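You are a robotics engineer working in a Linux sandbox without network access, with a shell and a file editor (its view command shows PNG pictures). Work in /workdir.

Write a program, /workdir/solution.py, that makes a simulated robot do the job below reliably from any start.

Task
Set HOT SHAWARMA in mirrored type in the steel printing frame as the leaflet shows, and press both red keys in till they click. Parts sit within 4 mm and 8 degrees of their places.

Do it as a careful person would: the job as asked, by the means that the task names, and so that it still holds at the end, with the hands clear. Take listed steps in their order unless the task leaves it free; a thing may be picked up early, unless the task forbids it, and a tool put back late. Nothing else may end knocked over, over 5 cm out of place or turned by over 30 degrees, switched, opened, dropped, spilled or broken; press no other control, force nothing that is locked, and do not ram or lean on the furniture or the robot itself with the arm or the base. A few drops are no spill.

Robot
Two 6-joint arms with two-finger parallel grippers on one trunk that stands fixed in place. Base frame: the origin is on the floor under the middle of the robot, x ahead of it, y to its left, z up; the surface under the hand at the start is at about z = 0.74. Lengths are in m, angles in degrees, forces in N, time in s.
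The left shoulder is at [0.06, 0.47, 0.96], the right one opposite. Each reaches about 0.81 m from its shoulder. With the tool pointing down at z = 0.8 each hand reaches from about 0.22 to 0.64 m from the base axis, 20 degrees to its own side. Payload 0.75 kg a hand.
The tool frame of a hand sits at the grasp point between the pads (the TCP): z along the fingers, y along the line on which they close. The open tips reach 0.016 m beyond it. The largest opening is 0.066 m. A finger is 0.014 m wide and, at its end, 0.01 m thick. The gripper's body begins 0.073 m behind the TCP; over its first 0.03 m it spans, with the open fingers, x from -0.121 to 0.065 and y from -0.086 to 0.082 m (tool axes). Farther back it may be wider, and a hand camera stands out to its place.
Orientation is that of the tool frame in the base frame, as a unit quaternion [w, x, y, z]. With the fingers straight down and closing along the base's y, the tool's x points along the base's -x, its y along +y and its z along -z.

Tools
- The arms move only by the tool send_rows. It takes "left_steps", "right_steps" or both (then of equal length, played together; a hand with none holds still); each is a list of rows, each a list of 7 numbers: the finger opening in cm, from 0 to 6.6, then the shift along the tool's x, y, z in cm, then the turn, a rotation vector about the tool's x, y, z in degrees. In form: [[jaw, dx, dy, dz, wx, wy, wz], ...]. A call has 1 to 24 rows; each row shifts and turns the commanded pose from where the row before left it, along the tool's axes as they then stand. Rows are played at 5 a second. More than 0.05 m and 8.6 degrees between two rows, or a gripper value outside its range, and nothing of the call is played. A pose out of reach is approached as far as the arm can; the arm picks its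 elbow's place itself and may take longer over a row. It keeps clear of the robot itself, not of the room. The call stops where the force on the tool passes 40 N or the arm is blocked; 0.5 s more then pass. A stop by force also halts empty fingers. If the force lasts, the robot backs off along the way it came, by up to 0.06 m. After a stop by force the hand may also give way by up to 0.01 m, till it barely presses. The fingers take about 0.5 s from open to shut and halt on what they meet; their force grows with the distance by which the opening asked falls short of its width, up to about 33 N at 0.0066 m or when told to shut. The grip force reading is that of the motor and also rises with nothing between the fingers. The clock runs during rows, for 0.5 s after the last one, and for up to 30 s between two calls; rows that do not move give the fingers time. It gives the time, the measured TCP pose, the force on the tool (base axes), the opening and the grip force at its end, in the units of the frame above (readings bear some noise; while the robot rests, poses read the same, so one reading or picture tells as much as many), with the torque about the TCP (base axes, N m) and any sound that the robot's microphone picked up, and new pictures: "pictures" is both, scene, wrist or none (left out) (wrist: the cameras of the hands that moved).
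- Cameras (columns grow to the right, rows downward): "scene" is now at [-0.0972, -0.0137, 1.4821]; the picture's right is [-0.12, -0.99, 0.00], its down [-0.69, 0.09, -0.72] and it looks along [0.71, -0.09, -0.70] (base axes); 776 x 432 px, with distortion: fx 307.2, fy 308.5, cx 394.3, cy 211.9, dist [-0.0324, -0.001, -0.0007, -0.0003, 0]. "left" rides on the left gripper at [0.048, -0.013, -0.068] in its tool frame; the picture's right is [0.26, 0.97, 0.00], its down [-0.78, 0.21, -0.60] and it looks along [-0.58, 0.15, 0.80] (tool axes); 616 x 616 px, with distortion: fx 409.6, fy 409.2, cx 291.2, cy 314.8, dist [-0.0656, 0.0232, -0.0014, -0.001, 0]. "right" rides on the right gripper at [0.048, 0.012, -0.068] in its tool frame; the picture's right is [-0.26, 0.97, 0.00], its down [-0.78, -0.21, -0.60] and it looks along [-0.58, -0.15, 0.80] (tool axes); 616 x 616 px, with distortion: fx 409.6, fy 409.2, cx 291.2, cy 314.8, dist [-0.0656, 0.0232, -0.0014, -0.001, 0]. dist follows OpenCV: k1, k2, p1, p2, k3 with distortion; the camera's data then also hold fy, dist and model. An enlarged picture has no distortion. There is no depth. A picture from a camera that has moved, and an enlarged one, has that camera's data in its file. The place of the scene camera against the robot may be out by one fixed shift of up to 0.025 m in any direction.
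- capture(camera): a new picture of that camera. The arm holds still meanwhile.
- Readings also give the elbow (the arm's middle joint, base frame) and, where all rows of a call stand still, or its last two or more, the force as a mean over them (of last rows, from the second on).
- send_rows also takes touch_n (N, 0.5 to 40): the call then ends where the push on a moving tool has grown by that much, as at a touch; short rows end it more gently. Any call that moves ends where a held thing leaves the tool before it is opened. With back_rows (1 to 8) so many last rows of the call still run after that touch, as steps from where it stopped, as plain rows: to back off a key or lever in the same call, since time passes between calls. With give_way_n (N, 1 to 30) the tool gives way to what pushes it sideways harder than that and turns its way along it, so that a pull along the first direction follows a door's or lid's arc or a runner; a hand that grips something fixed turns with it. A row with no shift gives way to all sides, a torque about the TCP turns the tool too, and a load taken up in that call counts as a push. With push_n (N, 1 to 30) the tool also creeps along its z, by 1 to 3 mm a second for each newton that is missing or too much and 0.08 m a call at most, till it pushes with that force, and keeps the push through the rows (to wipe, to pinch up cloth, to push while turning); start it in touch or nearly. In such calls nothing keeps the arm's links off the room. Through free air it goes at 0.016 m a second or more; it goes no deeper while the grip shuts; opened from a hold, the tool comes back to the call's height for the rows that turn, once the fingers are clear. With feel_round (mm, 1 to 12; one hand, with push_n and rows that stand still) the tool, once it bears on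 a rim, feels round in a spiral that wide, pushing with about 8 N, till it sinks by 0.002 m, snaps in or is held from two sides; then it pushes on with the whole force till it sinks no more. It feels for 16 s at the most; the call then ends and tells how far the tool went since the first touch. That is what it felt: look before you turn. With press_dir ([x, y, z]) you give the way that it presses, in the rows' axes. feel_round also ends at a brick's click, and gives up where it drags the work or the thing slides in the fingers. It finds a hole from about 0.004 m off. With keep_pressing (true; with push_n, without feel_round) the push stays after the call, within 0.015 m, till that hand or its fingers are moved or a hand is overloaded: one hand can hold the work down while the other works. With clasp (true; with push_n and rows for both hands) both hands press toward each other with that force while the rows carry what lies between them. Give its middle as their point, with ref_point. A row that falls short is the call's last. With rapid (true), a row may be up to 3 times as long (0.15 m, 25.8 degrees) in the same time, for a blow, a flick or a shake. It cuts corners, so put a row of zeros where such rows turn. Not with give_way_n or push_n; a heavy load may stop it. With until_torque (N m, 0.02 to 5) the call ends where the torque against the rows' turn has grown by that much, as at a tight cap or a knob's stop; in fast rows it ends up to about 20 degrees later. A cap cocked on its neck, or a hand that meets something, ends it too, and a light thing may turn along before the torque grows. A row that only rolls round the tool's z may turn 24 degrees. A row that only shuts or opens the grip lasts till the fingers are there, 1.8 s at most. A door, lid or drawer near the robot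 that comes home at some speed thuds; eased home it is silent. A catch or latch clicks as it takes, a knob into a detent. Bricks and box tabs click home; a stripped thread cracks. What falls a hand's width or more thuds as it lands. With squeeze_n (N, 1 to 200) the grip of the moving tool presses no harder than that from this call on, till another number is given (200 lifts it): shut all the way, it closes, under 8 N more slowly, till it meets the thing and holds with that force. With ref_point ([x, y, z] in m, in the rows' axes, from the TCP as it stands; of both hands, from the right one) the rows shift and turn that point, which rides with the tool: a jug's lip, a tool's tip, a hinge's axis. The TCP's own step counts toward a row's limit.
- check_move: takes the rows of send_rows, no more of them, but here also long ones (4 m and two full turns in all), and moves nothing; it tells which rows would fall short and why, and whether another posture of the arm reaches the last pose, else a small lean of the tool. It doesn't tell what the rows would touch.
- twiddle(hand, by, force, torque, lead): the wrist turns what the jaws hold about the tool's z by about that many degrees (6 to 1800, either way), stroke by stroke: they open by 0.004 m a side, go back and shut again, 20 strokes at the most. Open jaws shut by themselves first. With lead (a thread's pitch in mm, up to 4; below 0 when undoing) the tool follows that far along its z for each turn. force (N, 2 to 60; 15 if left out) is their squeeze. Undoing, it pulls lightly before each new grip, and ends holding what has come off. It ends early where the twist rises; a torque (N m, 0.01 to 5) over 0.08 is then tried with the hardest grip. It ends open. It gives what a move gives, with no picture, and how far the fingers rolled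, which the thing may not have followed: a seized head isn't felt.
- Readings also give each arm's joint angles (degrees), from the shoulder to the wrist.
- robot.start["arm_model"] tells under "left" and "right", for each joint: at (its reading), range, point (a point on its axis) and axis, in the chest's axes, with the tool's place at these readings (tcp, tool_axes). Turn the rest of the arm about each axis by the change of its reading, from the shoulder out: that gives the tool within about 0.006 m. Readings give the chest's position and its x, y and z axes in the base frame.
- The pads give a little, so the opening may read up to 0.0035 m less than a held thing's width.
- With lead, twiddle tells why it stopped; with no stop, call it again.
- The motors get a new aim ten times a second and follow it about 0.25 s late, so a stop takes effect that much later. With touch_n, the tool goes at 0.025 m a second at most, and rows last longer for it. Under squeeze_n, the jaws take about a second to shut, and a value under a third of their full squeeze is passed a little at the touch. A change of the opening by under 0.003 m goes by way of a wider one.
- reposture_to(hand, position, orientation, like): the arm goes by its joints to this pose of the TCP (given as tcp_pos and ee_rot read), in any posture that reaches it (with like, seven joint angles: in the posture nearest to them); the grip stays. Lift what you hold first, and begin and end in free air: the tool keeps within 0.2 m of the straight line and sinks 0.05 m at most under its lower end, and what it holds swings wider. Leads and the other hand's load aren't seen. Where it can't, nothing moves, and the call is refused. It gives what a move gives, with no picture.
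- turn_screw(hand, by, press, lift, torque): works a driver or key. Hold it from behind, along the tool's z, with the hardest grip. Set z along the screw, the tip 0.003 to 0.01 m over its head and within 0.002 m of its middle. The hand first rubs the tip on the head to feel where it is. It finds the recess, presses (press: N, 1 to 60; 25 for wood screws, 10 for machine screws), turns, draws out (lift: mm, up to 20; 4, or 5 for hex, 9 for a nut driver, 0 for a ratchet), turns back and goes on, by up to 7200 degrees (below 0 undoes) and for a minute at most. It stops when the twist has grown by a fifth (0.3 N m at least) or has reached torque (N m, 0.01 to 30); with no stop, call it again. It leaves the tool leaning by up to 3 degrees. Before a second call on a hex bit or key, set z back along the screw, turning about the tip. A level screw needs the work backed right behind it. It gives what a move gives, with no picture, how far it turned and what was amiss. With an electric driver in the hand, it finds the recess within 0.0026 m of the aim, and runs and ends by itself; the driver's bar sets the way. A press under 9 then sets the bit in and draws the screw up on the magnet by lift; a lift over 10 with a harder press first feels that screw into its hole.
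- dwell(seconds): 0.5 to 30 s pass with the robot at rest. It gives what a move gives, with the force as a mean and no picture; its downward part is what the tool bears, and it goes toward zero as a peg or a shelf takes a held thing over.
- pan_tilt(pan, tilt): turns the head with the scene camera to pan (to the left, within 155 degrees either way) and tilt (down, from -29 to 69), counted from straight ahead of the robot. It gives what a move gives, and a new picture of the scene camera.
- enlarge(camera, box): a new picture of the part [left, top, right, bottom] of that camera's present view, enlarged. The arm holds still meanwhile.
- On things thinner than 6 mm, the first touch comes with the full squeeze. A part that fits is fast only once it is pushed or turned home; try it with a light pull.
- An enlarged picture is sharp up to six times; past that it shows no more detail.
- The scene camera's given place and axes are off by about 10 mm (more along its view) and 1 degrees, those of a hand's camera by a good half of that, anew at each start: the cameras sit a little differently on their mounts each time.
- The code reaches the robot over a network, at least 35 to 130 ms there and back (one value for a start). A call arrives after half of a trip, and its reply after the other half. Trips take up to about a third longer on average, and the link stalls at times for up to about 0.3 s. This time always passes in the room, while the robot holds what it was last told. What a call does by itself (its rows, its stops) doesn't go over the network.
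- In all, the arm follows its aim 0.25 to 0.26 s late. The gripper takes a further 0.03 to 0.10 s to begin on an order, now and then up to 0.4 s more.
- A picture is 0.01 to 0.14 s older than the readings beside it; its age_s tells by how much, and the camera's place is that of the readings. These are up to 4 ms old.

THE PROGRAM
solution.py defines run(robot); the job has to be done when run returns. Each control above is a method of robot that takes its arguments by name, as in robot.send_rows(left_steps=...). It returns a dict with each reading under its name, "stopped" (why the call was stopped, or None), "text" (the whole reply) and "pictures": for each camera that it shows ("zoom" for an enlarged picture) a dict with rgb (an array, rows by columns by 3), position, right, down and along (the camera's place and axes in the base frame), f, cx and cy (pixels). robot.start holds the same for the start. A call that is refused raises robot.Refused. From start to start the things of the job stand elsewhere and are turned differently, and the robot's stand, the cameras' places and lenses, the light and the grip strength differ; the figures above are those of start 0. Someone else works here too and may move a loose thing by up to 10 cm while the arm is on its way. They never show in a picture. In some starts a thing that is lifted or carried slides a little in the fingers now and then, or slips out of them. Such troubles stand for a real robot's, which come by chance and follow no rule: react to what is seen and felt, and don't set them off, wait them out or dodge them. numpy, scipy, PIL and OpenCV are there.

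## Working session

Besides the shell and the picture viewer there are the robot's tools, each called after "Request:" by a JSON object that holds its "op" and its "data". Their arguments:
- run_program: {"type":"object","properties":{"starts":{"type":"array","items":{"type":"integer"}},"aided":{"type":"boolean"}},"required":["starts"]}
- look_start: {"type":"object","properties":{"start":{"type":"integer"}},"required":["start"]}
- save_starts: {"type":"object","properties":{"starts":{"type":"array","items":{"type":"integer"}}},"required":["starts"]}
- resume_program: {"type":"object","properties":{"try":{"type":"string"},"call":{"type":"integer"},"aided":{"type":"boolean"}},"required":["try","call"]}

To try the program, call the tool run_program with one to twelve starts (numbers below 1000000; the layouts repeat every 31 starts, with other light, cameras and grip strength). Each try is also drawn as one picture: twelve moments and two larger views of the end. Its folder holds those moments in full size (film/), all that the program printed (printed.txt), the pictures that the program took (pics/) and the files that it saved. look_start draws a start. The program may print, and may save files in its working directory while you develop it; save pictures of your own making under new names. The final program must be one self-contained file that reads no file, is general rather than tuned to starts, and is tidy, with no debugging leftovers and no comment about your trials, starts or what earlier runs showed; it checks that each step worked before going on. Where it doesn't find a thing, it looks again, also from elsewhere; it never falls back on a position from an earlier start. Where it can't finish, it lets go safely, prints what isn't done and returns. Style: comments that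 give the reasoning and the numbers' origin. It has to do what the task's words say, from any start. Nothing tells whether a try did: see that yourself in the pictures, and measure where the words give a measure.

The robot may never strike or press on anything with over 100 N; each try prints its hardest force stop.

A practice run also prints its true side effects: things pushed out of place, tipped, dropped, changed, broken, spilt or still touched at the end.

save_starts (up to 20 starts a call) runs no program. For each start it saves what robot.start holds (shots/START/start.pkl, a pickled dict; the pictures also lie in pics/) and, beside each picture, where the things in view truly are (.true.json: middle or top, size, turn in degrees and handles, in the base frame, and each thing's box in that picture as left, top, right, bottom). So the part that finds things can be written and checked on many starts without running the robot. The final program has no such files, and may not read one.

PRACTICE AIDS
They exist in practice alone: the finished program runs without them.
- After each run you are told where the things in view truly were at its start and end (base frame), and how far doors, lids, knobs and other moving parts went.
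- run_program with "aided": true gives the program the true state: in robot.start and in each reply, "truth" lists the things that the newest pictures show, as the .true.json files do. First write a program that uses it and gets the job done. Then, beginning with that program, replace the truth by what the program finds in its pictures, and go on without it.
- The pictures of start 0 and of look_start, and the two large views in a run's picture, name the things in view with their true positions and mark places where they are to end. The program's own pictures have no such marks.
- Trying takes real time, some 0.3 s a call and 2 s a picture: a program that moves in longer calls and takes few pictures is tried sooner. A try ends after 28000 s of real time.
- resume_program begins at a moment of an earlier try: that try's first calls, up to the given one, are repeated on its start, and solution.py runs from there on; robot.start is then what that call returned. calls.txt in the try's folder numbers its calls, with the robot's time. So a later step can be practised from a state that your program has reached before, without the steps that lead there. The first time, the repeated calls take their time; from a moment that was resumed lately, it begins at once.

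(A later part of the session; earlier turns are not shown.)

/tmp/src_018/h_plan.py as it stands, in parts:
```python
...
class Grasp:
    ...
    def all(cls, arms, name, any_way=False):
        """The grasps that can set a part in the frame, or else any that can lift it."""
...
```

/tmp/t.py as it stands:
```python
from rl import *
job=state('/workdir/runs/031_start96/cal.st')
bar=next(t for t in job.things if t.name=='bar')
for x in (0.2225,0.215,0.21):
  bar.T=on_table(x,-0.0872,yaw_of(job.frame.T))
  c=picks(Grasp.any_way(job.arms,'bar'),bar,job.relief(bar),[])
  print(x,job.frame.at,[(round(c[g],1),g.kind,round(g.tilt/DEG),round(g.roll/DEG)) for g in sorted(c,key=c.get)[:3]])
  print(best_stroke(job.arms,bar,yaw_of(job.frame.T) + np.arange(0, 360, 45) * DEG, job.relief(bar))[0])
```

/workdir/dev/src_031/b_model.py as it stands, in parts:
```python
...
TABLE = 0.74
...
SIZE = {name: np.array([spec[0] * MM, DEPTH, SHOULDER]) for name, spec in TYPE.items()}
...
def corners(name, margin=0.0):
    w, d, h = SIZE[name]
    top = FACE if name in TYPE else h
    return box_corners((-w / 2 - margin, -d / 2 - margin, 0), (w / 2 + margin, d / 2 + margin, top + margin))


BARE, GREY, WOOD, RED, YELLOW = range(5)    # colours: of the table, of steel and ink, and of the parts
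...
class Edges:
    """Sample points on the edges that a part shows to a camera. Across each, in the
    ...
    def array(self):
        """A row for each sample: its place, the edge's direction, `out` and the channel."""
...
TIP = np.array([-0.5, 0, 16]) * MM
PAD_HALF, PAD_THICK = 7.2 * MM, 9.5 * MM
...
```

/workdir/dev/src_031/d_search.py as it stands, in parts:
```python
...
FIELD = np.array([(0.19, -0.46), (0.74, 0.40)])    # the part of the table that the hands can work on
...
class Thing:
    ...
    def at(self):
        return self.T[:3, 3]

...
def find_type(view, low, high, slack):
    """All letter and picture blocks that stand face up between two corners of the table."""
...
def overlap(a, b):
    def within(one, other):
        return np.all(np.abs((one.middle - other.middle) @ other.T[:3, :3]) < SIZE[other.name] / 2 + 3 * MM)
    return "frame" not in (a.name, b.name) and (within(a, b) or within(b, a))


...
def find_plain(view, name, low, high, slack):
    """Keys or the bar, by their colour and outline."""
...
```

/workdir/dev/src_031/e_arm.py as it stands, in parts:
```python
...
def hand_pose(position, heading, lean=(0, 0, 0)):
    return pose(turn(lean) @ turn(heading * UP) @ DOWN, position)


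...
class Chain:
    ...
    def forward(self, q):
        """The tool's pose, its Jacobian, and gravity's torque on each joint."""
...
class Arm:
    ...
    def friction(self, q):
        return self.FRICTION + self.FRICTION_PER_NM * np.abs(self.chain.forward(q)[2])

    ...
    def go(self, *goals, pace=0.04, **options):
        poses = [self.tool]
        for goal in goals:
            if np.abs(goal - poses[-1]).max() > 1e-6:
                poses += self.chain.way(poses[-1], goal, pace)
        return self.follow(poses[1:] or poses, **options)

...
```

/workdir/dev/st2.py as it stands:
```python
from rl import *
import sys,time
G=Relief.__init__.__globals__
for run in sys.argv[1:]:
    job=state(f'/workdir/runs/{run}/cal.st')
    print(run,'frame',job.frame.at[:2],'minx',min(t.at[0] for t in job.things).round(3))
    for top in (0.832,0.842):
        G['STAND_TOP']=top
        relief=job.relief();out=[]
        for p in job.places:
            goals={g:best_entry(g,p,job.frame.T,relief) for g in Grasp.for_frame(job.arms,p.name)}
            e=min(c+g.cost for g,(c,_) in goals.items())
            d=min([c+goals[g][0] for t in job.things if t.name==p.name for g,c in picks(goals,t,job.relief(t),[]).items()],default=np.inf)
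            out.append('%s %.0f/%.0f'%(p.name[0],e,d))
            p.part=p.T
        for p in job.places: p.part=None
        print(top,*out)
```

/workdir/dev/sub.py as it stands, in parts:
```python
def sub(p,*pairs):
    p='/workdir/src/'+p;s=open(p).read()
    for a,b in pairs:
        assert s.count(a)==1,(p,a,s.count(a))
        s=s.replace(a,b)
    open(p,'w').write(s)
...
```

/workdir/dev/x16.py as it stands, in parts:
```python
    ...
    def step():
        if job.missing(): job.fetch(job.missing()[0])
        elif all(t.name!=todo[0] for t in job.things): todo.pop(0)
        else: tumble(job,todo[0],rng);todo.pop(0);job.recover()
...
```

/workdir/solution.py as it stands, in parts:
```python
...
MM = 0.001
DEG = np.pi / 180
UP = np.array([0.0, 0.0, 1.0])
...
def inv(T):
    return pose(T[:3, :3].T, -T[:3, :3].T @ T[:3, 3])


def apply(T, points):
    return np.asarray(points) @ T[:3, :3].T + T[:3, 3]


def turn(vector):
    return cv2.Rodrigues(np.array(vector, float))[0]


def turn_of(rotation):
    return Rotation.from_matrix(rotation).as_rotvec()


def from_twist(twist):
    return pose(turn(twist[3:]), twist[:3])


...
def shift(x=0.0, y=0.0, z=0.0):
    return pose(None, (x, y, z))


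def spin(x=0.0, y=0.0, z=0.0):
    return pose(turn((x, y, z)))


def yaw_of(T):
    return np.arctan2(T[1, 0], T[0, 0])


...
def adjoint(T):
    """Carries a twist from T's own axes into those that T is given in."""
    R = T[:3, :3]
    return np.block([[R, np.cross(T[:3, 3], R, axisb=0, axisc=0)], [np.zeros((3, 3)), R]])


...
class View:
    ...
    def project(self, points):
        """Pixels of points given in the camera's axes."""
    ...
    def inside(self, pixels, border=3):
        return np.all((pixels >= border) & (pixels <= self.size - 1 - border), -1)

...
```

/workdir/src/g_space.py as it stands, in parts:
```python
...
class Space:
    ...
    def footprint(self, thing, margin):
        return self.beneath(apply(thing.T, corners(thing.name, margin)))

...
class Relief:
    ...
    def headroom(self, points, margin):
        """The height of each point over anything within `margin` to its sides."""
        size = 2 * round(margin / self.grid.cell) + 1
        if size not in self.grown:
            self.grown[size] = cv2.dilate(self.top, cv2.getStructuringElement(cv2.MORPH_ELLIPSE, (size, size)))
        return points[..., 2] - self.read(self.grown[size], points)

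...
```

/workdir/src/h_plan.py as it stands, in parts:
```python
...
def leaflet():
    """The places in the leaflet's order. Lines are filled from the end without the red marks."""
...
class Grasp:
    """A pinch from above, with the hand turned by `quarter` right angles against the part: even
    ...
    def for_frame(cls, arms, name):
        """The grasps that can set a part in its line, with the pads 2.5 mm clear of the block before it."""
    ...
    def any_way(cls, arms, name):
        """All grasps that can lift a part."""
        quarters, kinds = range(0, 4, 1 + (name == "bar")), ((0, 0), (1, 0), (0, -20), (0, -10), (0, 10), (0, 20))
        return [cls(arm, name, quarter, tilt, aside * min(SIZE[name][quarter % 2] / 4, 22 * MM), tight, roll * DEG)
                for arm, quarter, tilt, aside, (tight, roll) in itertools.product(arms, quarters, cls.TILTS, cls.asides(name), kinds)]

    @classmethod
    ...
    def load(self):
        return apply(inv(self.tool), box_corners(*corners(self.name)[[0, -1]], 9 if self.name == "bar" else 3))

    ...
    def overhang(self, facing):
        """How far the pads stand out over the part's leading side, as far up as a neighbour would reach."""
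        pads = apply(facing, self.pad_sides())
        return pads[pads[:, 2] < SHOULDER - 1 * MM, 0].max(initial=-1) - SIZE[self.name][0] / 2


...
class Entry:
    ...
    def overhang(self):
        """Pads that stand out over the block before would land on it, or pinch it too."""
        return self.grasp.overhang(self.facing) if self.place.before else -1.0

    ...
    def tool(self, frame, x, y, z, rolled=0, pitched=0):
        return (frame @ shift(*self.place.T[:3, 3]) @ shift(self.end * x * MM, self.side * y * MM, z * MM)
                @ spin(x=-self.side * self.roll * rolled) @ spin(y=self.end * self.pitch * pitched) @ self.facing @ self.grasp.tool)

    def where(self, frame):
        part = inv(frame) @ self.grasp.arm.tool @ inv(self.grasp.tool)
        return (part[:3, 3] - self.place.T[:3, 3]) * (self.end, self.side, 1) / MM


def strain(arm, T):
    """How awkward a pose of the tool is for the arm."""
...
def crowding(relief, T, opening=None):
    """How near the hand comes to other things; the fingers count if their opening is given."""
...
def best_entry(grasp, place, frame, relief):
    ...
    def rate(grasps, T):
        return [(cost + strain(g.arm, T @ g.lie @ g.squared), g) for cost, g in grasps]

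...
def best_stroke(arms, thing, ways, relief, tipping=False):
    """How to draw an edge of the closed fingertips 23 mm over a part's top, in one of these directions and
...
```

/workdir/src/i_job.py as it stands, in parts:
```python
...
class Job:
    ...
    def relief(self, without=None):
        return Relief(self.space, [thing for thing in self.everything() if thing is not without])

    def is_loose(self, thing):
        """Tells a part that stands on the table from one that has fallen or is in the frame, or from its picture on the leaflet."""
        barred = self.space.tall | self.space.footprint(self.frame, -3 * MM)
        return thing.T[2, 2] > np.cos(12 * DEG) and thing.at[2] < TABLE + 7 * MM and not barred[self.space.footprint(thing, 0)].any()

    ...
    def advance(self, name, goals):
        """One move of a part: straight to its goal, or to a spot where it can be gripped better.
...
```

```bash
cd /workdir; ls runs/032_start98/film runs/032_start98/pics | head -40; tail -5 runs/032_start98/calls.txt; awk 'length>125' solution.py; du -sh runs; df -h . | tail -1
```

```text
runs/032_start98/film:
00_0s.png
01_26s.png
02_70s.png
03_100s.png
04_139s.png
05_174s.png
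06_241s.png
07_300s.png
08_374s.png
09_462s.png
10_633s.png
11_694s.png

runs/032_start98/pics:
000_left.json
000_left.png
000_right.json
000_right.png
000_scene.json
000_scene.png
001_scene.json
001_scene.png
007_zoom.json
007_zoom.png
008_zoom.json
008_zoom.png
009_zoom.json
009_zoom.png
010_zoom.json
010_zoom.png
011_zoom.json
011_zoom.png
012_zoom.json
012_zoom.png
015_right.json
015_right.png
017_right.json
017_right.png
020_right.json
497 689.6 s send_rows
498 690.6 s send_rows
499 694.0 s send_rows
500 694.1 s enlarge
501 694.4 s capture
        miss = np.r_[reply[self.side + "_tcp_pos"] - T[:3, 3], turn_of(Rotation.from_quat((x, y, z, w)).as_matrix() @ T[:3, :3].T)]
        return shift(*self.chain.shoulder) @ from_twist(errors[12:18]) @ shift(*-self.chain.shoulder) @ self.chain.forward(bent)[0]
                rows += [np.r_[self.opening * 100, turn(-step[3:] * k / parts) @ step[:3] * 100 / parts, step[3:] / DEG / parts]
    sections = [(back * MM, PAD_HALF, PAD_THICK) for back in (0, 7, 14)] + list(np.array([(24, 12, 12), (40, 19, 18), (60, 25, 32)]) * MM)
                depth[covered] = np.maximum(depth[covered], seen[:, 2].mean() + (0.1 if thing.name in ("frame", "bar") else 0.005))
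        seen[glare], known[glare & (known != BARE)] = own, own    # wood, yellow and steel look alike in glare; red keeps its hue
        return [np.array([self.grid.xs[j], self.grid.ys[i], TABLE]) for i, j in sorted(peaks, key=lambda p: -odd[tuple(p)])[:3]]
    if eye[2] > 0.2 * np.linalg.norm(eye) and view.inside(pixels).all() and not view.hidden[np.int32(rows), np.int32(columns)].any():
        return max((T @ centre @ spin(x=roll * DEG - np.arctan2(T[2, 1], T[2, 2])) @ inv(centre) for roll in (0, 90, 45, -45)),
            asides = {(quarter - 1) * np.cos(yaw) * np.clip(plain.overhang(spin(z=yaw)) + 2.5 * MM, 0, SIZE[name][0] / 2 - 1.5 * MM)
                for arm, quarter, tilt, aside, (tight, roll) in itertools.product(arms, quarters, cls.TILTS, cls.asides(name), kinds)]
        return [(x, -4, 19, 1, 0), (x, -4, 11, 1, 0), (x, 3, 11, 1, 0), (x, 0, max(z, 7), 0.8, 0), (x, 0, z, 0, 0), (3, 0, z, 0, 0)]
                @ spin(x=-self.side * self.roll * rolled) @ spin(y=self.end * self.pitch * pitched) @ self.facing @ self.grasp.tool)
    return np.inf if twist > 160 else (max(16 - spare, 0) / 6) ** 2 + (max(15 - bend, 0) / 8) ** 2 + (max(twist - 135, 0) / 20) ** 2
    """Those of the grasps that can take a thing from where it is, with their costs. What has been `tried` there in vain costs more."""
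    for way, whim in zip(ways, np.random.default_rng().random(len(ways)) * 3):    # so that a second try differs from the first
            T = shift(*top) @ spin(z=way) @ hand_pose((ahead, 0, 0), 0) @ spin(z=half) @ spin(y=-tilt * DEG) @ shift(*-TIP) @ shift(-edge)
        """Tells a part that stands on the table from one that has fallen or is in the frame, or from its picture on the leaflet."""
        return thing.T[2, 2] > np.cos(12 * DEG) and thing.at[2] < TABLE + 7 * MM and not barred[self.space.footprint(thing, 0)].any()
        """The places of spare letters that a falling part has knocked away: by 3 cm or 20 degrees, of the 5 and 30 allowed."""
        self.things = [t for t in found if self.is_loose(t) and not any(t.name == other.name and overlap(t, other) for other in self.doubted)]
            middle, far, own, across = near.mean(0), *(near[np.argmax(near[:, :2] @ d)] for d in ((1, 0), (0, side), (0, -side)))
            top = place.T @ shift(2.5 * MM - (PAD_HALF, PAD_THICK)[quarter % 2], 0, SIZE["key"][2] + PAD_HALF * np.sin(tilt * DEG) / 2)
            cost = (tilt / 10) ** 2 + 0.3 * (arm is not self.busy) + 0.5 * (quarter % 2) + 3 * place.failed.count((arm, quarter))
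            options.append((cost + strain(arm, self.frame.T @ hand) + crowding(relief, self.frame.T @ hand), arm, quarter, hand))
        cost, arm, ends = best_stroke(self.arms, thing, yaw_of(self.frame.T) + np.arange(0, 360, 45) * DEG, self.relief(thing))
            cost, arm, ends = best_stroke(self.arms, thing, yaw_of(thing.T) + np.array([-90, 90]) * DEG, relief, tipping=True)
        self.advance(place.name, {g: best_entry(g, place, self.frame.T, relief) for g in Grasp.for_frame(self.arms, place.name)})
        spots = [T for T in (home.T, shift(*0.02 * inwards) @ home.T) if relief.headroom(apply(T, corners(home.name)) + MM * UP, 5 * MM).min() > 0]
        self.advance(home.name, {g: min(((strain(g.arm, T @ g.squared) + crowding(relief, T @ g.squared, g.opening), T) for T in spots),
5.2G	runs
/dev/vda        252G  6.9G   75G   9% /
```

```bash
cd /workdir; for f in src/*.py; do awk -v f=$(basename $f) 'length>120 && $0 !~ /^ *log\(/ {print f":"NR":"$0}' $f; done; cat dev/sub.py
```

```text
b_model.py:136:    edges = Edges(4 * MM, 14) if name == "bar" else Edges(1.6 * MM)    # the bar's short ends count no less than its sides
b_model.py:185:            faces.append(np.c_[apply(T, face[:, :3]), face[:, 3:6] @ T[:3, :3].T, face[:, 6:9] @ T[:3, :3].T, face[:, 9]])
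d_search.py:166:    return find_type(view, *FIELD, slack) + find_plain(view, "key", *FIELD, slack) + find_plain(view, "bar", *FIELD, slack)
e_arm.py:40:        self.lowest = np.arcsin(upper[2] / self.lengths[0]) - (self.range[1, 1] - self.rest[1])    # slope of the upper arm
e_arm.py:126:        miss = np.r_[reply[self.side + "_tcp_pos"] - T[:3, 3], turn_of(Rotation.from_quat((x, y, z, w)).as_matrix() @ T[:3, :3].T)]
e_arm.py:135:        return shift(*self.chain.shoulder) @ from_twist(errors[12:18]) @ shift(*-self.chain.shoulder) @ self.chain.forward(bent)[0]
e_arm.py:193:                ahead = np.where(np.abs(goal - q) * self.LEVERS > 0.25 * MM, np.sign(goal - q) * self.friction(goal), lead)
e_arm.py:198:                rows += [np.r_[self.opening * 100, turn(-step[3:] * k / parts) @ step[:3] * 100 / parts, step[3:] / DEG / parts]
f_calibrate.py:76:        if near and view.inside(view.project(apply(seen, corners(thing.name)))).sum() >= (2 if thing.name == "bar" else 6):
g_space.py:15:    sections = [(back * MM, PAD_HALF, PAD_THICK) for back in (0, 7, 14)] + list(np.array([(24, 12, 12), (40, 19, 18), (60, 25, 32)]) * MM)
g_space.py:48:                depth[covered] = np.maximum(depth[covered], seen[:, 2].mean() + (0.1 if thing.name in ("frame", "bar") else 0.005))
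g_stray.py:54:        seen[glare], known[glare & (known != BARE)] = own, own    # wood, yellow and steel look alike in glare; red keeps its hue
g_stray.py:65:        return [np.array([self.grid.xs[j], self.grid.ys[i], TABLE]) for i, j in sorted(peaks, key=lambda p: -odd[tuple(p)])[:3]]
g_stray.py:68:        """For each pose: the rays that would meet the part, those that show it, and those that the known things explain."""
g_stray.py:95:            steps = random.normal(size=(keep, 6)) * (random.random((keep, 6)) < 0.5) * size * np.repeat([MM, 2.5 * DEG], 3)
g_stray.py:114:    if eye[2] > 0.2 * np.linalg.norm(eye) and view.inside(pixels).all() and not view.hidden[np.int32(rows), np.int32(columns)].any():
g_stray.py:127:        return max((T @ centre @ spin(x=roll * DEG - np.arctan2(T[2, 1], T[2, 2])) @ inv(centre) for roll in (0, 90, 45, -45)),
h_plan.py:75:            asides = {(quarter - 1) * np.cos(yaw) * np.clip(plain.overhang(spin(z=yaw)) + 2.5 * MM, 0, SIZE[name][0] / 2 - 1.5 * MM)
h_plan.py:85:                for arm, quarter, tilt, aside, (tight, roll) in itertools.product(arms, quarters, cls.TILTS, cls.asides(name), kinds)]
h_plan.py:94:        for arm, quarter, (tilt, lean), aside, tight in itertools.product(arms, range(4), leans, cls.asides(name), range(3)):
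h_plan.py:154:            return [(-3.3, -4, 20, 1, 1), (-3.3, -4, 14, 1, 1), (3, -4, 14, 1, 1), (0.5, -4, 10, 1, 0), (0, 3, 10, 1, 0),
h_plan.py:160:        return [(x, -4, 19, 1, 0), (x, -4, 11, 1, 0), (x, 3, 11, 1, 0), (x, 0, max(z, 7), 0.8, 0), (x, 0, z, 0, 0), (3, 0, z, 0, 0)]
h_plan.py:164:                @ spin(x=-self.side * self.roll * rolled) @ spin(y=self.end * self.pitch * pitched) @ self.facing @ self.grasp.tool)
h_plan.py:177:    return np.inf if twist > 160 else (max(16 - spare, 0) / 6) ** 2 + (max(15 - bend, 0) / 8) ** 2 + (max(twist - 135, 0) / 20) ** 2
h_plan.py:194:    """Those of the grasps that can take a thing from where it is, with their costs. What has been `tried` there in vain costs more."""
h_plan.py:231:        options += [(cost + then + 6 * np.linalg.norm(spot - near), first, second, T) for cost, first in rate(firsts, T)]
h_plan.py:234:        if cost < best[0] and relief.headroom(apply(T @ first.lie @ first.tool, first.load()) + MM * UP, 10 * MM).min() > 0:
h_plan.py:248:    for way, whim in zip(ways, np.random.default_rng().random(len(ways)) * 3):    # so that a second try differs from the first
h_plan.py:256:            T = shift(*top) @ spin(z=way) @ hand_pose((ahead, 0, 0), 0) @ spin(z=half) @ spin(y=-tilt * DEG) @ shift(*-TIP) @ shift(-edge)
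h_plan.py:258:            cost = price + abs(tilt) / 15 + sum(strain(arm, P) + crowding(relief, shift(z=2 * MM) @ P, 1 * MM) for P in ends)
i_job.py:49:        """Tells a part that stands on the table from one that has fallen or is in the frame, or from its picture on the leaflet."""
i_job.py:51:        return thing.T[2, 2] > np.cos(12 * DEG) and thing.at[2] < TABLE + 7 * MM and not barred[self.space.footprint(thing, 0)].any()
i_job.py:59:        """The places of spare letters that a falling part has knocked away: by 3 cm or 20 degrees, of the 5 and 30 allowed."""
i_job.py:88:        self.things = [t for t in found if self.is_loose(t) and not any(t.name == other.name and overlap(t, other) for other in self.doubted)]
i_job.py:151:            middle, far, own, across = near.mean(0), *(near[np.argmax(near[:, :2] @ d)] for d in ((1, 0), (0, side), (0, -side)))
i_job.py:267:        edges = functools.partial(forme_edges, [(place.name, place.part) for place in self.places if place.part is not None])
i_job.py:315:            arm.go(shift(z=1 * MM) @ entry.tool(frame, *(at - (1, 1, 0)), *step[3:]), shift(z=0.02) @ arm.tool, pace=0.005)
i_job.py:355:            top = place.T @ shift(2.5 * MM - (PAD_HALF, PAD_THICK)[quarter % 2], 0, SIZE["key"][2] + PAD_HALF * np.sin(tilt * DEG) / 2)
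i_job.py:357:            cost = (tilt / 10) ** 2 + 0.3 * (arm is not self.busy) + 0.5 * (quarter % 2) + 3 * place.failed.count((arm, quarter))
i_job.py:358:            options.append((cost + strain(arm, self.frame.T @ hand) + crowding(relief, self.frame.T @ hand), arm, quarter, hand))
i_job.py:399:        cost, arm, ends = best_stroke(self.arms, thing, yaw_of(self.frame.T) + np.arange(0, 360, 45) * DEG, self.relief(thing))
i_job.py:417:            cost, arm, ends = best_stroke(self.arms, thing, yaw_of(thing.T) + np.array([-90, 90]) * DEG, relief, tipping=True)
i_job.py:461:        self.advance(place.name, {g: best_entry(g, place, self.frame.T, relief) for g in Grasp.for_frame(self.arms, place.name)})
i_job.py:469:        spots = [T for T in (home.T, shift(*0.02 * inwards) @ home.T) if relief.headroom(apply(T, corners(home.name)) + MM * UP, 5 * MM).min() > 0]
i_job.py:472:        self.advance(home.name, {g: min(((strain(g.arm, T @ g.squared) + crowding(relief, T @ g.squared, g.opening), T) for T in spots),
def sub(p,*pairs):
    p='/workdir/src/'+p;s=open(p).read()
    for a,b in pairs:
        assert s.count(a)==1,(p,a,s.count(a))
        s=s.replace(a,b)
    open(p,'w').write(s)
def cut(p,a,b,new):
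    p='/workdir/src/'+p;s=open(p).read();i=s.index(a);j=s.index(b,i) if b else len(s)
    open(p,'w').write(s[:i]+new+s[j:])
```

```bash
cd /workdir; export PYTHONPATH=dev:$PYTHONPATH; cp -r src dev/src_032; cat > /tmp/e.py <<'EOF'
from sub import *
sub('b_model.py',
('''    edges = Edges(4 * MM, 14) if name == "bar" else Edges(1.6 * MM)    # the bar's short ends count no less than its sides
''','''    edges = Edges(4 * MM, 14) if name == "bar" else Edges(1.6 * MM)    # the bar's short ends count like its sides
'''),
('''            faces.append(np.c_[apply(T, face[:, :3]), face[:, 3:6] @ T[:3, :3].T, face[:, 6:9] @ T[:3, :3].T, face[:, 9]])
''','''            R = T[:3, :3]
            faces.append(np.c_[apply(T, face[:, :3]), face[:, 3:6] @ R.T, face[:, 6:9] @ R.T, face[:, 9]])
'''))
sub('d_search.py',
('''    return find_type(view, *FIELD, slack) + find_plain(view, "key", *FIELD, slack) + find_plain(view, "bar", *FIELD, slack)
''','''    return (find_type(view, *FIELD, slack) + find_plain(view, "key", *FIELD, slack)
            + find_plain(view, "bar", *FIELD, slack))
'''))
sub('e_arm.py',
('''        self.lowest = np.arcsin(upper[2] / self.lengths[0]) - (self.range[1, 1] - self.rest[1])    # slope of the upper arm
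''','''        # The least slope of the upper arm.
        self.lowest = np.arcsin(upper[2] / self.lengths[0]) - (self.range[1, 1] - self.rest[1])
'''),
('''        miss = np.r_[reply[self.side + "_tcp_pos"] - T[:3, 3], turn_of(Rotation.from_quat((x, y, z, w)).as_matrix() @ T[:3, :3].T)]
''','''        rotation = Rotation.from_quat((x, y, z, w)).as_matrix()
        miss = np.r_[reply[self.side + "_tcp_pos"] - T[:3, 3], turn_of(rotation @ T[:3, :3].T)]
'''),
('''        return shift(*self.chain.shoulder) @ from_twist(errors[12:18]) @ shift(*-self.chain.shoulder) @ self.chain.forward(bent)[0]
''','''        stand = shift(*self.chain.shoulder) @ from_twist(errors[12:18]) @ shift(*-self.chain.shoulder)
        return stand @ self.chain.forward(bent)[0]
'''),
('''                ahead = np.where(np.abs(goal - q) * self.LEVERS > 0.25 * MM, np.sign(goal - q) * self.friction(goal), lead)
''','''                moves = np.abs(goal - q) * self.LEVERS > 0.25 * MM
                ahead = np.where(moves, np.sign(goal - q) * self.friction(goal), lead)
'''),
('''                rows += [np.r_[self.opening * 100, turn(-step[3:] * k / parts) @ step[:3] * 100 / parts, step[3:] / DEG / parts]
                         for k in range(parts)]
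''','''                move, swing = step[:3] / parts, step[3:] / parts
                rows += [np.r_[self.opening * 100, turn(-k * swing) @ move * 100, swing / DEG] for k in range(parts)]
'''))
sub('f_calibrate.py',
('''        if near and view.inside(view.project(apply(seen, corners(thing.name)))).sum() >= (2 if thing.name == "bar" else 6):
''','''        in_view = view.inside(view.project(apply(seen, corners(thing.name)))).sum()
        if near and in_view >= (2 if thing.name == "bar" else 6):
'''))
sub('g_space.py',
('''    sections = [(back * MM, PAD_HALF, PAD_THICK) for back in (0, 7, 14)] + list(np.array([(24, 12, 12), (40, 19, 18), (60, 25, 32)]) * MM)
''','''    sections = [(back * MM, PAD_HALF, PAD_THICK) for back in (0, 7, 14)]
    sections += list(np.array([(24, 12, 12), (40, 19, 18), (60, 25, 32)]) * MM)    # a finger grows towards its root
'''),
('''                depth[covered] = np.maximum(depth[covered], seen[:, 2].mean() + (0.1 if thing.name in ("frame", "bar") else 0.005))
''','''                far = seen[:, 2].mean() + (0.1 if thing.name in ("frame", "bar") else 0.005)
                depth[covered] = np.maximum(depth[covered], far)
'''))
sub('g_stray.py',
('''        seen[glare], known[glare & (known != BARE)] = own, own    # wood, yellow and steel look alike in glare; red keeps its hue
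''','''        # Wood, yellow and steel look alike in glare; red keeps its hue.
        seen[glare], known[glare & (known != BARE)] = own, own
'''),
('''        return [np.array([self.grid.xs[j], self.grid.ys[i], TABLE]) for i, j in sorted(peaks, key=lambda p: -odd[tuple(p)])[:3]]
''','''        peaks = sorted(peaks, key=lambda peak: -odd[tuple(peak)])
        return [np.array([self.grid.xs[j], self.grid.ys[i], TABLE]) for i, j in peaks[:3]]
'''),
('''        """For each pose: the rays that would meet the part, those that show it, and those that the known things explain."""
''','''        """For each pose: the rays that would meet the part, those that show it, and those explained already."""
'''),
('''            steps = random.normal(size=(keep, 6)) * (random.random((keep, 6)) < 0.5) * size * np.repeat([MM, 2.5 * DEG], 3)
''','''            steps = random.normal(size=(keep, 6)) * (random.random((keep, 6)) < 0.5)
            steps *= size * np.repeat([MM, 2.5 * DEG], 3)
'''),
('''    if eye[2] > 0.2 * np.linalg.norm(eye) and view.inside(pixels).all() and not view.hidden[np.int32(rows), np.int32(columns)].any():
''','''    if (eye[2] > 0.2 * np.linalg.norm(eye) and view.inside(pixels).all()
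            and not view.hidden[np.int32(rows), np.int32(columns)].any()):
'''),
('''        return max((T @ centre @ spin(x=roll * DEG - np.arctan2(T[2, 1], T[2, 2])) @ inv(centre) for roll in (0, 90, 45, -45)),
''','''        rolls = np.array([0, 90, 45, -45]) * DEG - np.arctan2(T[2, 1], T[2, 2])
        return max((T @ centre @ spin(x=roll) @ inv(centre) for roll in rolls),
'''))
sub('h_plan.py',
('''            asides = {(quarter - 1) * np.cos(yaw) * np.clip(plain.overhang(spin(z=yaw)) + 2.5 * MM, 0, SIZE[name][0] / 2 - 1.5 * MM)
''','''            most = SIZE[name][0] / 2 - 1.5 * MM
            asides = {(quarter - 1) * np.cos(yaw) * np.clip(plain.overhang(spin(z=yaw)) + 2.5 * MM, 0, most)
'''),
('''        return [cls(arm, name, quarter, tilt, aside * min(SIZE[name][quarter % 2] / 4, 22 * MM), tight, roll * DEG)
                for arm, quarter, tilt, aside, (tight, roll) in itertools.product(arms, quarters, cls.TILTS, cls.asides(name), kinds)]
''','''        ways = itertools.product(arms, quarters, cls.TILTS, cls.asides(name), kinds)
        return [cls(arm, name, quarter, tilt, aside * min(SIZE[name][quarter % 2] / 4, 22 * MM), tight, roll * DEG)
                for arm, quarter, tilt, aside, (tight, roll) in ways]
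'''),
('''        for arm, quarter, (tilt, lean), aside, tight in itertools.product(arms, range(4), leans, cls.asides(name), range(3)):
''','''        ways = itertools.product(arms, range(4), leans, cls.asides(name), range(3))
        for arm, quarter, (tilt, lean), aside, tight in ways:
'''),
('''            return [(-3.3, -4, 20, 1, 1), (-3.3, -4, 14, 1, 1), (3, -4, 14, 1, 1), (0.5, -4, 10, 1, 0), (0, 3, 10, 1, 0),
                    (-0.3, 0, 8, 0.75, 0), (-0.6, 0, z, 0, 0)]
''','''            return [(-3.3, -4, 20, 1, 1), (-3.3, -4, 14, 1, 1), (3, -4, 14, 1, 1), (0.5, -4, 10, 1, 0),
                    (0, 3, 10, 1, 0), (-0.3, 0, 8, 0.75, 0), (-0.6, 0, z, 0, 0)]
'''),
('''        return [(x, -4, 19, 1, 0), (x, -4, 11, 1, 0), (x, 3, 11, 1, 0), (x, 0, max(z, 7), 0.8, 0), (x, 0, z, 0, 0), (3, 0, z, 0, 0)]
''','''        return [(x, -4, 19, 1, 0), (x, -4, 11, 1, 0), (x, 3, 11, 1, 0), (x, 0, max(z, 7), 0.8, 0),
                (x, 0, z, 0, 0), (3, 0, z, 0, 0)]
'''),
('''                @ spin(x=-self.side * self.roll * rolled) @ spin(y=self.end * self.pitch * pitched) @ self.facing @ self.grasp.tool)
''','''                @ spin(x=-self.side * self.roll * rolled) @ spin(y=self.end * self.pitch * pitched)
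                @ self.facing @ self.grasp.tool)
'''),
('''    return np.inf if twist > 160 else (max(16 - spare, 0) / 6) ** 2 + (max(15 - bend, 0) / 8) ** 2 + (max(twist - 135, 0) / 20) ** 2
''','''    if twist > 160:
        return np.inf
    return (max(16 - spare, 0) / 6) ** 2 + (max(15 - bend, 0) / 8) ** 2 + (max(twist - 135, 0) / 20) ** 2
'''),
('''    """Those of the grasps that can take a thing from where it is, with their costs. What has been `tried` there in vain costs more."""
''','''    """Those of the grasps that can take a thing from where it is, with their costs.
    What has been `tried` there in vain costs more."""
'''),
('''        options += [(cost + then + 6 * np.linalg.norm(spot - near), first, second, T) for cost, first in rate(firsts, T)]
''','''        then += 6 * np.linalg.norm(spot - near)
        options += [(cost + then, first, second, T) for cost, first in rate(firsts, T)]
'''),
('''        if cost < best[0] and relief.headroom(apply(T @ first.lie @ first.tool, first.load()) + MM * UP, 10 * MM).min() > 0:
''','''        if cost >= best[0]:
            break
        if relief.headroom(apply(T @ first.lie @ first.tool, first.load()) + MM * UP, 10 * MM).min() > 0:
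'''),
('''    for way, whim in zip(ways, np.random.default_rng().random(len(ways)) * 3):    # so that a second try differs from the first
''','''    whims = np.random.default_rng().random(len(ways)) * 3    # so that a second stroke differs from the first
    for way, whim in zip(ways, whims):
'''),
('''            T = shift(*top) @ spin(z=way) @ hand_pose((ahead, 0, 0), 0) @ spin(z=half) @ spin(y=-tilt * DEG) @ shift(*-TIP) @ shift(-edge)
''','''            T = (shift(*top) @ spin(z=way) @ hand_pose((ahead, 0, 0), 0) @ spin(z=half) @ spin(y=-tilt * DEG)
                 @ shift(*-TIP) @ shift(-edge))
'''),
('''            cost = price + abs(tilt) / 15 + sum(strain(arm, P) + crowding(relief, shift(z=2 * MM) @ P, 1 * MM) for P in ends)
            options.append((cost, arm, inv(thing.T) @ ends))
''','''            cost = sum(strain(arm, P) + crowding(relief, shift(z=2 * MM) @ P, 1 * MM) for P in ends)
            options.append((price + abs(tilt) / 15 + cost, arm, inv(thing.T) @ ends))
'''))
sub('i_job.py',
('''        """Tells a part that stands on the table from one that has fallen or is in the frame, or from its picture on the leaflet."""
''','''        """Tells a part that stands on the table from one that has fallen, is in the frame or is drawn on a leaflet."""
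'''),
('''        return thing.T[2, 2] > np.cos(12 * DEG) and thing.at[2] < TABLE + 7 * MM and not barred[self.space.footprint(thing, 0)].any()
''','''        return (thing.T[2, 2] > np.cos(12 * DEG) and thing.at[2] < TABLE + 7 * MM
                and not barred[self.space.footprint(thing, 0)].any())
'''),
('''        """The places of spare letters that a falling part has knocked away: by 3 cm or 20 degrees, of the 5 and 30 allowed."""
''','''        """The places of spare letters that a falling part has knocked away:
        by 3 cm or 20 degrees, of the 5 and 30 allowed."""
'''),
('''        self.things = [t for t in found if self.is_loose(t) and not any(t.name == other.name and overlap(t, other) for other in self.doubted)]
''','''        self.things = [thing for thing in found if self.is_loose(thing)
                       and not any(thing.name == other.name and overlap(thing, other) for other in self.doubted)]
'''),
('''            middle, far, own, across = near.mean(0), *(near[np.argmax(near[:, :2] @ d)] for d in ((1, 0), (0, side), (0, -side)))
''','''            middle = near.mean(0)
            far, own, across = (near[np.argmax(near[:, :2] @ way)] for way in ((1, 0), (0, side), (0, -side)))
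'''),
('''        edges = functools.partial(forme_edges, [(place.name, place.part) for place in self.places if place.part is not None])
''','''        parts = [(place.name, place.part) for place in self.places if place.part is not None]
        edges = functools.partial(forme_edges, parts)
'''),
('''            arm.go(shift(z=1 * MM) @ entry.tool(frame, *(at - (1, 1, 0)), *step[3:]), shift(z=0.02) @ arm.tool, pace=0.005)
''','''            eased = shift(z=1 * MM) @ entry.tool(frame, *(at - (1, 1, 0)), *step[3:])
            arm.go(eased, shift(z=0.02) @ arm.tool, pace=0.005)
'''),
('''            top = place.T @ shift(2.5 * MM - (PAD_HALF, PAD_THICK)[quarter % 2], 0, SIZE["key"][2] + PAD_HALF * np.sin(tilt * DEG) / 2)
''','''            half, height = (PAD_HALF, PAD_THICK)[quarter % 2], SIZE["key"][2] + PAD_HALF * np.sin(tilt * DEG) / 2
            top = place.T @ shift(2.5 * MM - half, 0, height)
'''),
('''            cost = (tilt / 10) ** 2 + 0.3 * (arm is not self.busy) + 0.5 * (quarter % 2) + 3 * place.failed.count((arm, quarter))
            options.append((cost + strain(arm, self.frame.T @ hand) + crowding(relief, self.frame.T @ hand), arm, quarter, hand))
''','''            cost = (tilt / 10) ** 2 + 0.3 * (arm is not self.busy) + 0.5 * (quarter % 2)
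            cost += strain(arm, self.frame.T @ hand) + crowding(relief, self.frame.T @ hand)
            options.append((cost + 3 * place.failed.count((arm, quarter)), arm, quarter, hand))
'''),
('''        cost, arm, ends = best_stroke(self.arms, thing, yaw_of(self.frame.T) + np.arange(0, 360, 45) * DEG, self.relief(thing))
''','''        ways = yaw_of(self.frame.T) + np.arange(0, 360, 45) * DEG
        cost, arm, ends = best_stroke(self.arms, thing, ways, self.relief(thing))
'''),
('''            cost, arm, ends = best_stroke(self.arms, thing, yaw_of(thing.T) + np.array([-90, 90]) * DEG, relief, tipping=True)
''','''            ways = yaw_of(thing.T) + np.array([-90, 90]) * DEG
            cost, arm, ends = best_stroke(self.arms, thing, ways, relief, tipping=True)
'''),
('''        self.advance(place.name, {g: best_entry(g, place, self.frame.T, relief) for g in Grasp.for_frame(self.arms, place.name)})
''','''        grasps = Grasp.for_frame(self.arms, place.name)
        self.advance(place.name, {grasp: best_entry(grasp, place, self.frame.T, relief) for grasp in grasps})
'''),
('''        spots = [T for T in (home.T, shift(*0.02 * inwards) @ home.T) if relief.headroom(apply(T, corners(home.name)) + MM * UP, 5 * MM).min() > 0]
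''','''        spots = [T for T in (home.T, shift(*0.02 * inwards) @ home.T)
                 if relief.headroom(apply(T, corners(home.name)) + MM * UP, 5 * MM).min() > 0]
'''),
('''        self.advance(home.name, {g: min(((strain(g.arm, T @ g.squared) + crowding(relief, T @ g.squared, g.opening), T) for T in spots),
                                        key=lambda o: o[0]) for g in Grasp.any_way(self.arms, home.name) if not g.roll})
''','''        goals = {g: min(((strain(g.arm, T @ g.squared) + crowding(relief, T @ g.squared, g.opening), T) for T in spots),
                        key=lambda o: o[0]) for g in Grasp.any_way(self.arms, home.name) if not g.roll}
        self.advance(home.name, goals)
'''))
EOF
python3 /tmp/e.py; dev/mk.sh; awk 'length>120' solution.py; python3 /tmp/t.py; python3 dev/st2.py 028_start70; grep -n "def best_rest" -A32 src/h_plan.py
```

```text
0.2225 [ 0.29 -0.15  0.74] [(np.float64(54.9), ('right', 2, np.float64(1.0), 0, np.float64(1.0)), 0, 20), (np.float64(54.9), ('left', 0, np.float64(-1.0), 0, np.float64(-1.0)), 0, -20), (np.float64(55.5), ('right', 0, np.float64(-1.0), 0, np.float64(-1.0)), 0, -20)]
79.33769457199867
0.215 [ 0.29 -0.15  0.74] []
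35.223621798770054
0.21 [ 0.29 -0.15  0.74] []
26.7298709142001
028_start70 frame [ 0.27 -0.05] minx 0.288
0.832 b 1/1 s 0/0 H 1/1 O 1/1 T 1/1 s 1/1 S 0/7 H 0/0 A 0/0 W 0/4 A 0/0 R 0/inf M 0/inf A 0/0 k 2/2 k 1/1
0.842 b 1/1 s 0/0 H 1/1 O 1/1 T 1/1 s 1/1 S 1/inf H 1/1 A 1/1 W 1/6 A 1/1 R 1/inf M 1/inf A 1/1 k 2/2 k 2/2
220:def best_rest(firsts, seconds, near, relief):
221-    """Where on the bare table one of the first grasps can leave a part for one of the second.
222-    Both are given with their costs; the answer is the cost, the first grasp and the part's pose."""
223-    def few(costs):
224-        kinds = {}
225-        for grasp in sorted(costs, key=costs.get):
226-            kinds.setdefault((grasp.arm, grasp.quarter, round(grasp.lie[2, 2])), (costs[grasp], grasp))
227-        return list(kinds.values())
228-
229-    def rate(grasps, T):
230-        return [(cost + strain(g.arm, T @ g.lie @ g.squared), g) for cost, g in grasps]
231-
232-    firsts, seconds = few(firsts), few(seconds)
233-    spots = Grid((0.25, -0.33), (0.56, 0.3), 0.02).points(TABLE + MM).reshape(-1, 3)
234-    spots = spots[relief.headroom(spots, 22 * MM) > 0]
235-    options = []
236-    for spot, yaw in itertools.product(spots[::len(spots) // 70 + 1], np.arange(0, 360, 30) * DEG):
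237-        T = on_table(*spot[:2], yaw)
238-        then, second = min(rate(seconds, T), key=lambda o: o[0], default=(np.inf, None))
239-        then += 6 * np.linalg.norm(spot - near)
240-        options += [(cost + then, first, second, T) for cost, first in rate(firsts, T)]
241-    best = (np.inf, None, None)
242-    for cost, first, second, T in sorted(options, key=lambda o: o[0]):
243-        if cost >= best[0]:
244-            break
245-        if relief.headroom(apply(T @ first.lie @ first.tool, first.load()) + MM * UP, 10 * MM).min() > 0:
246-            cost += sum(crowding(relief, T @ g.lie @ g.squared, g.opening) for g in (first, second))
247-            best = min(best, (cost, first, T @ first.lie), key=lambda o: o[0])
248-    return best
249-
250-
251-def best_stroke(arms, thing, ways, relief, tipping=False):
252-    """How to draw an edge of the closed fingertips 23 mm over a part's top, in one of these directions and
```

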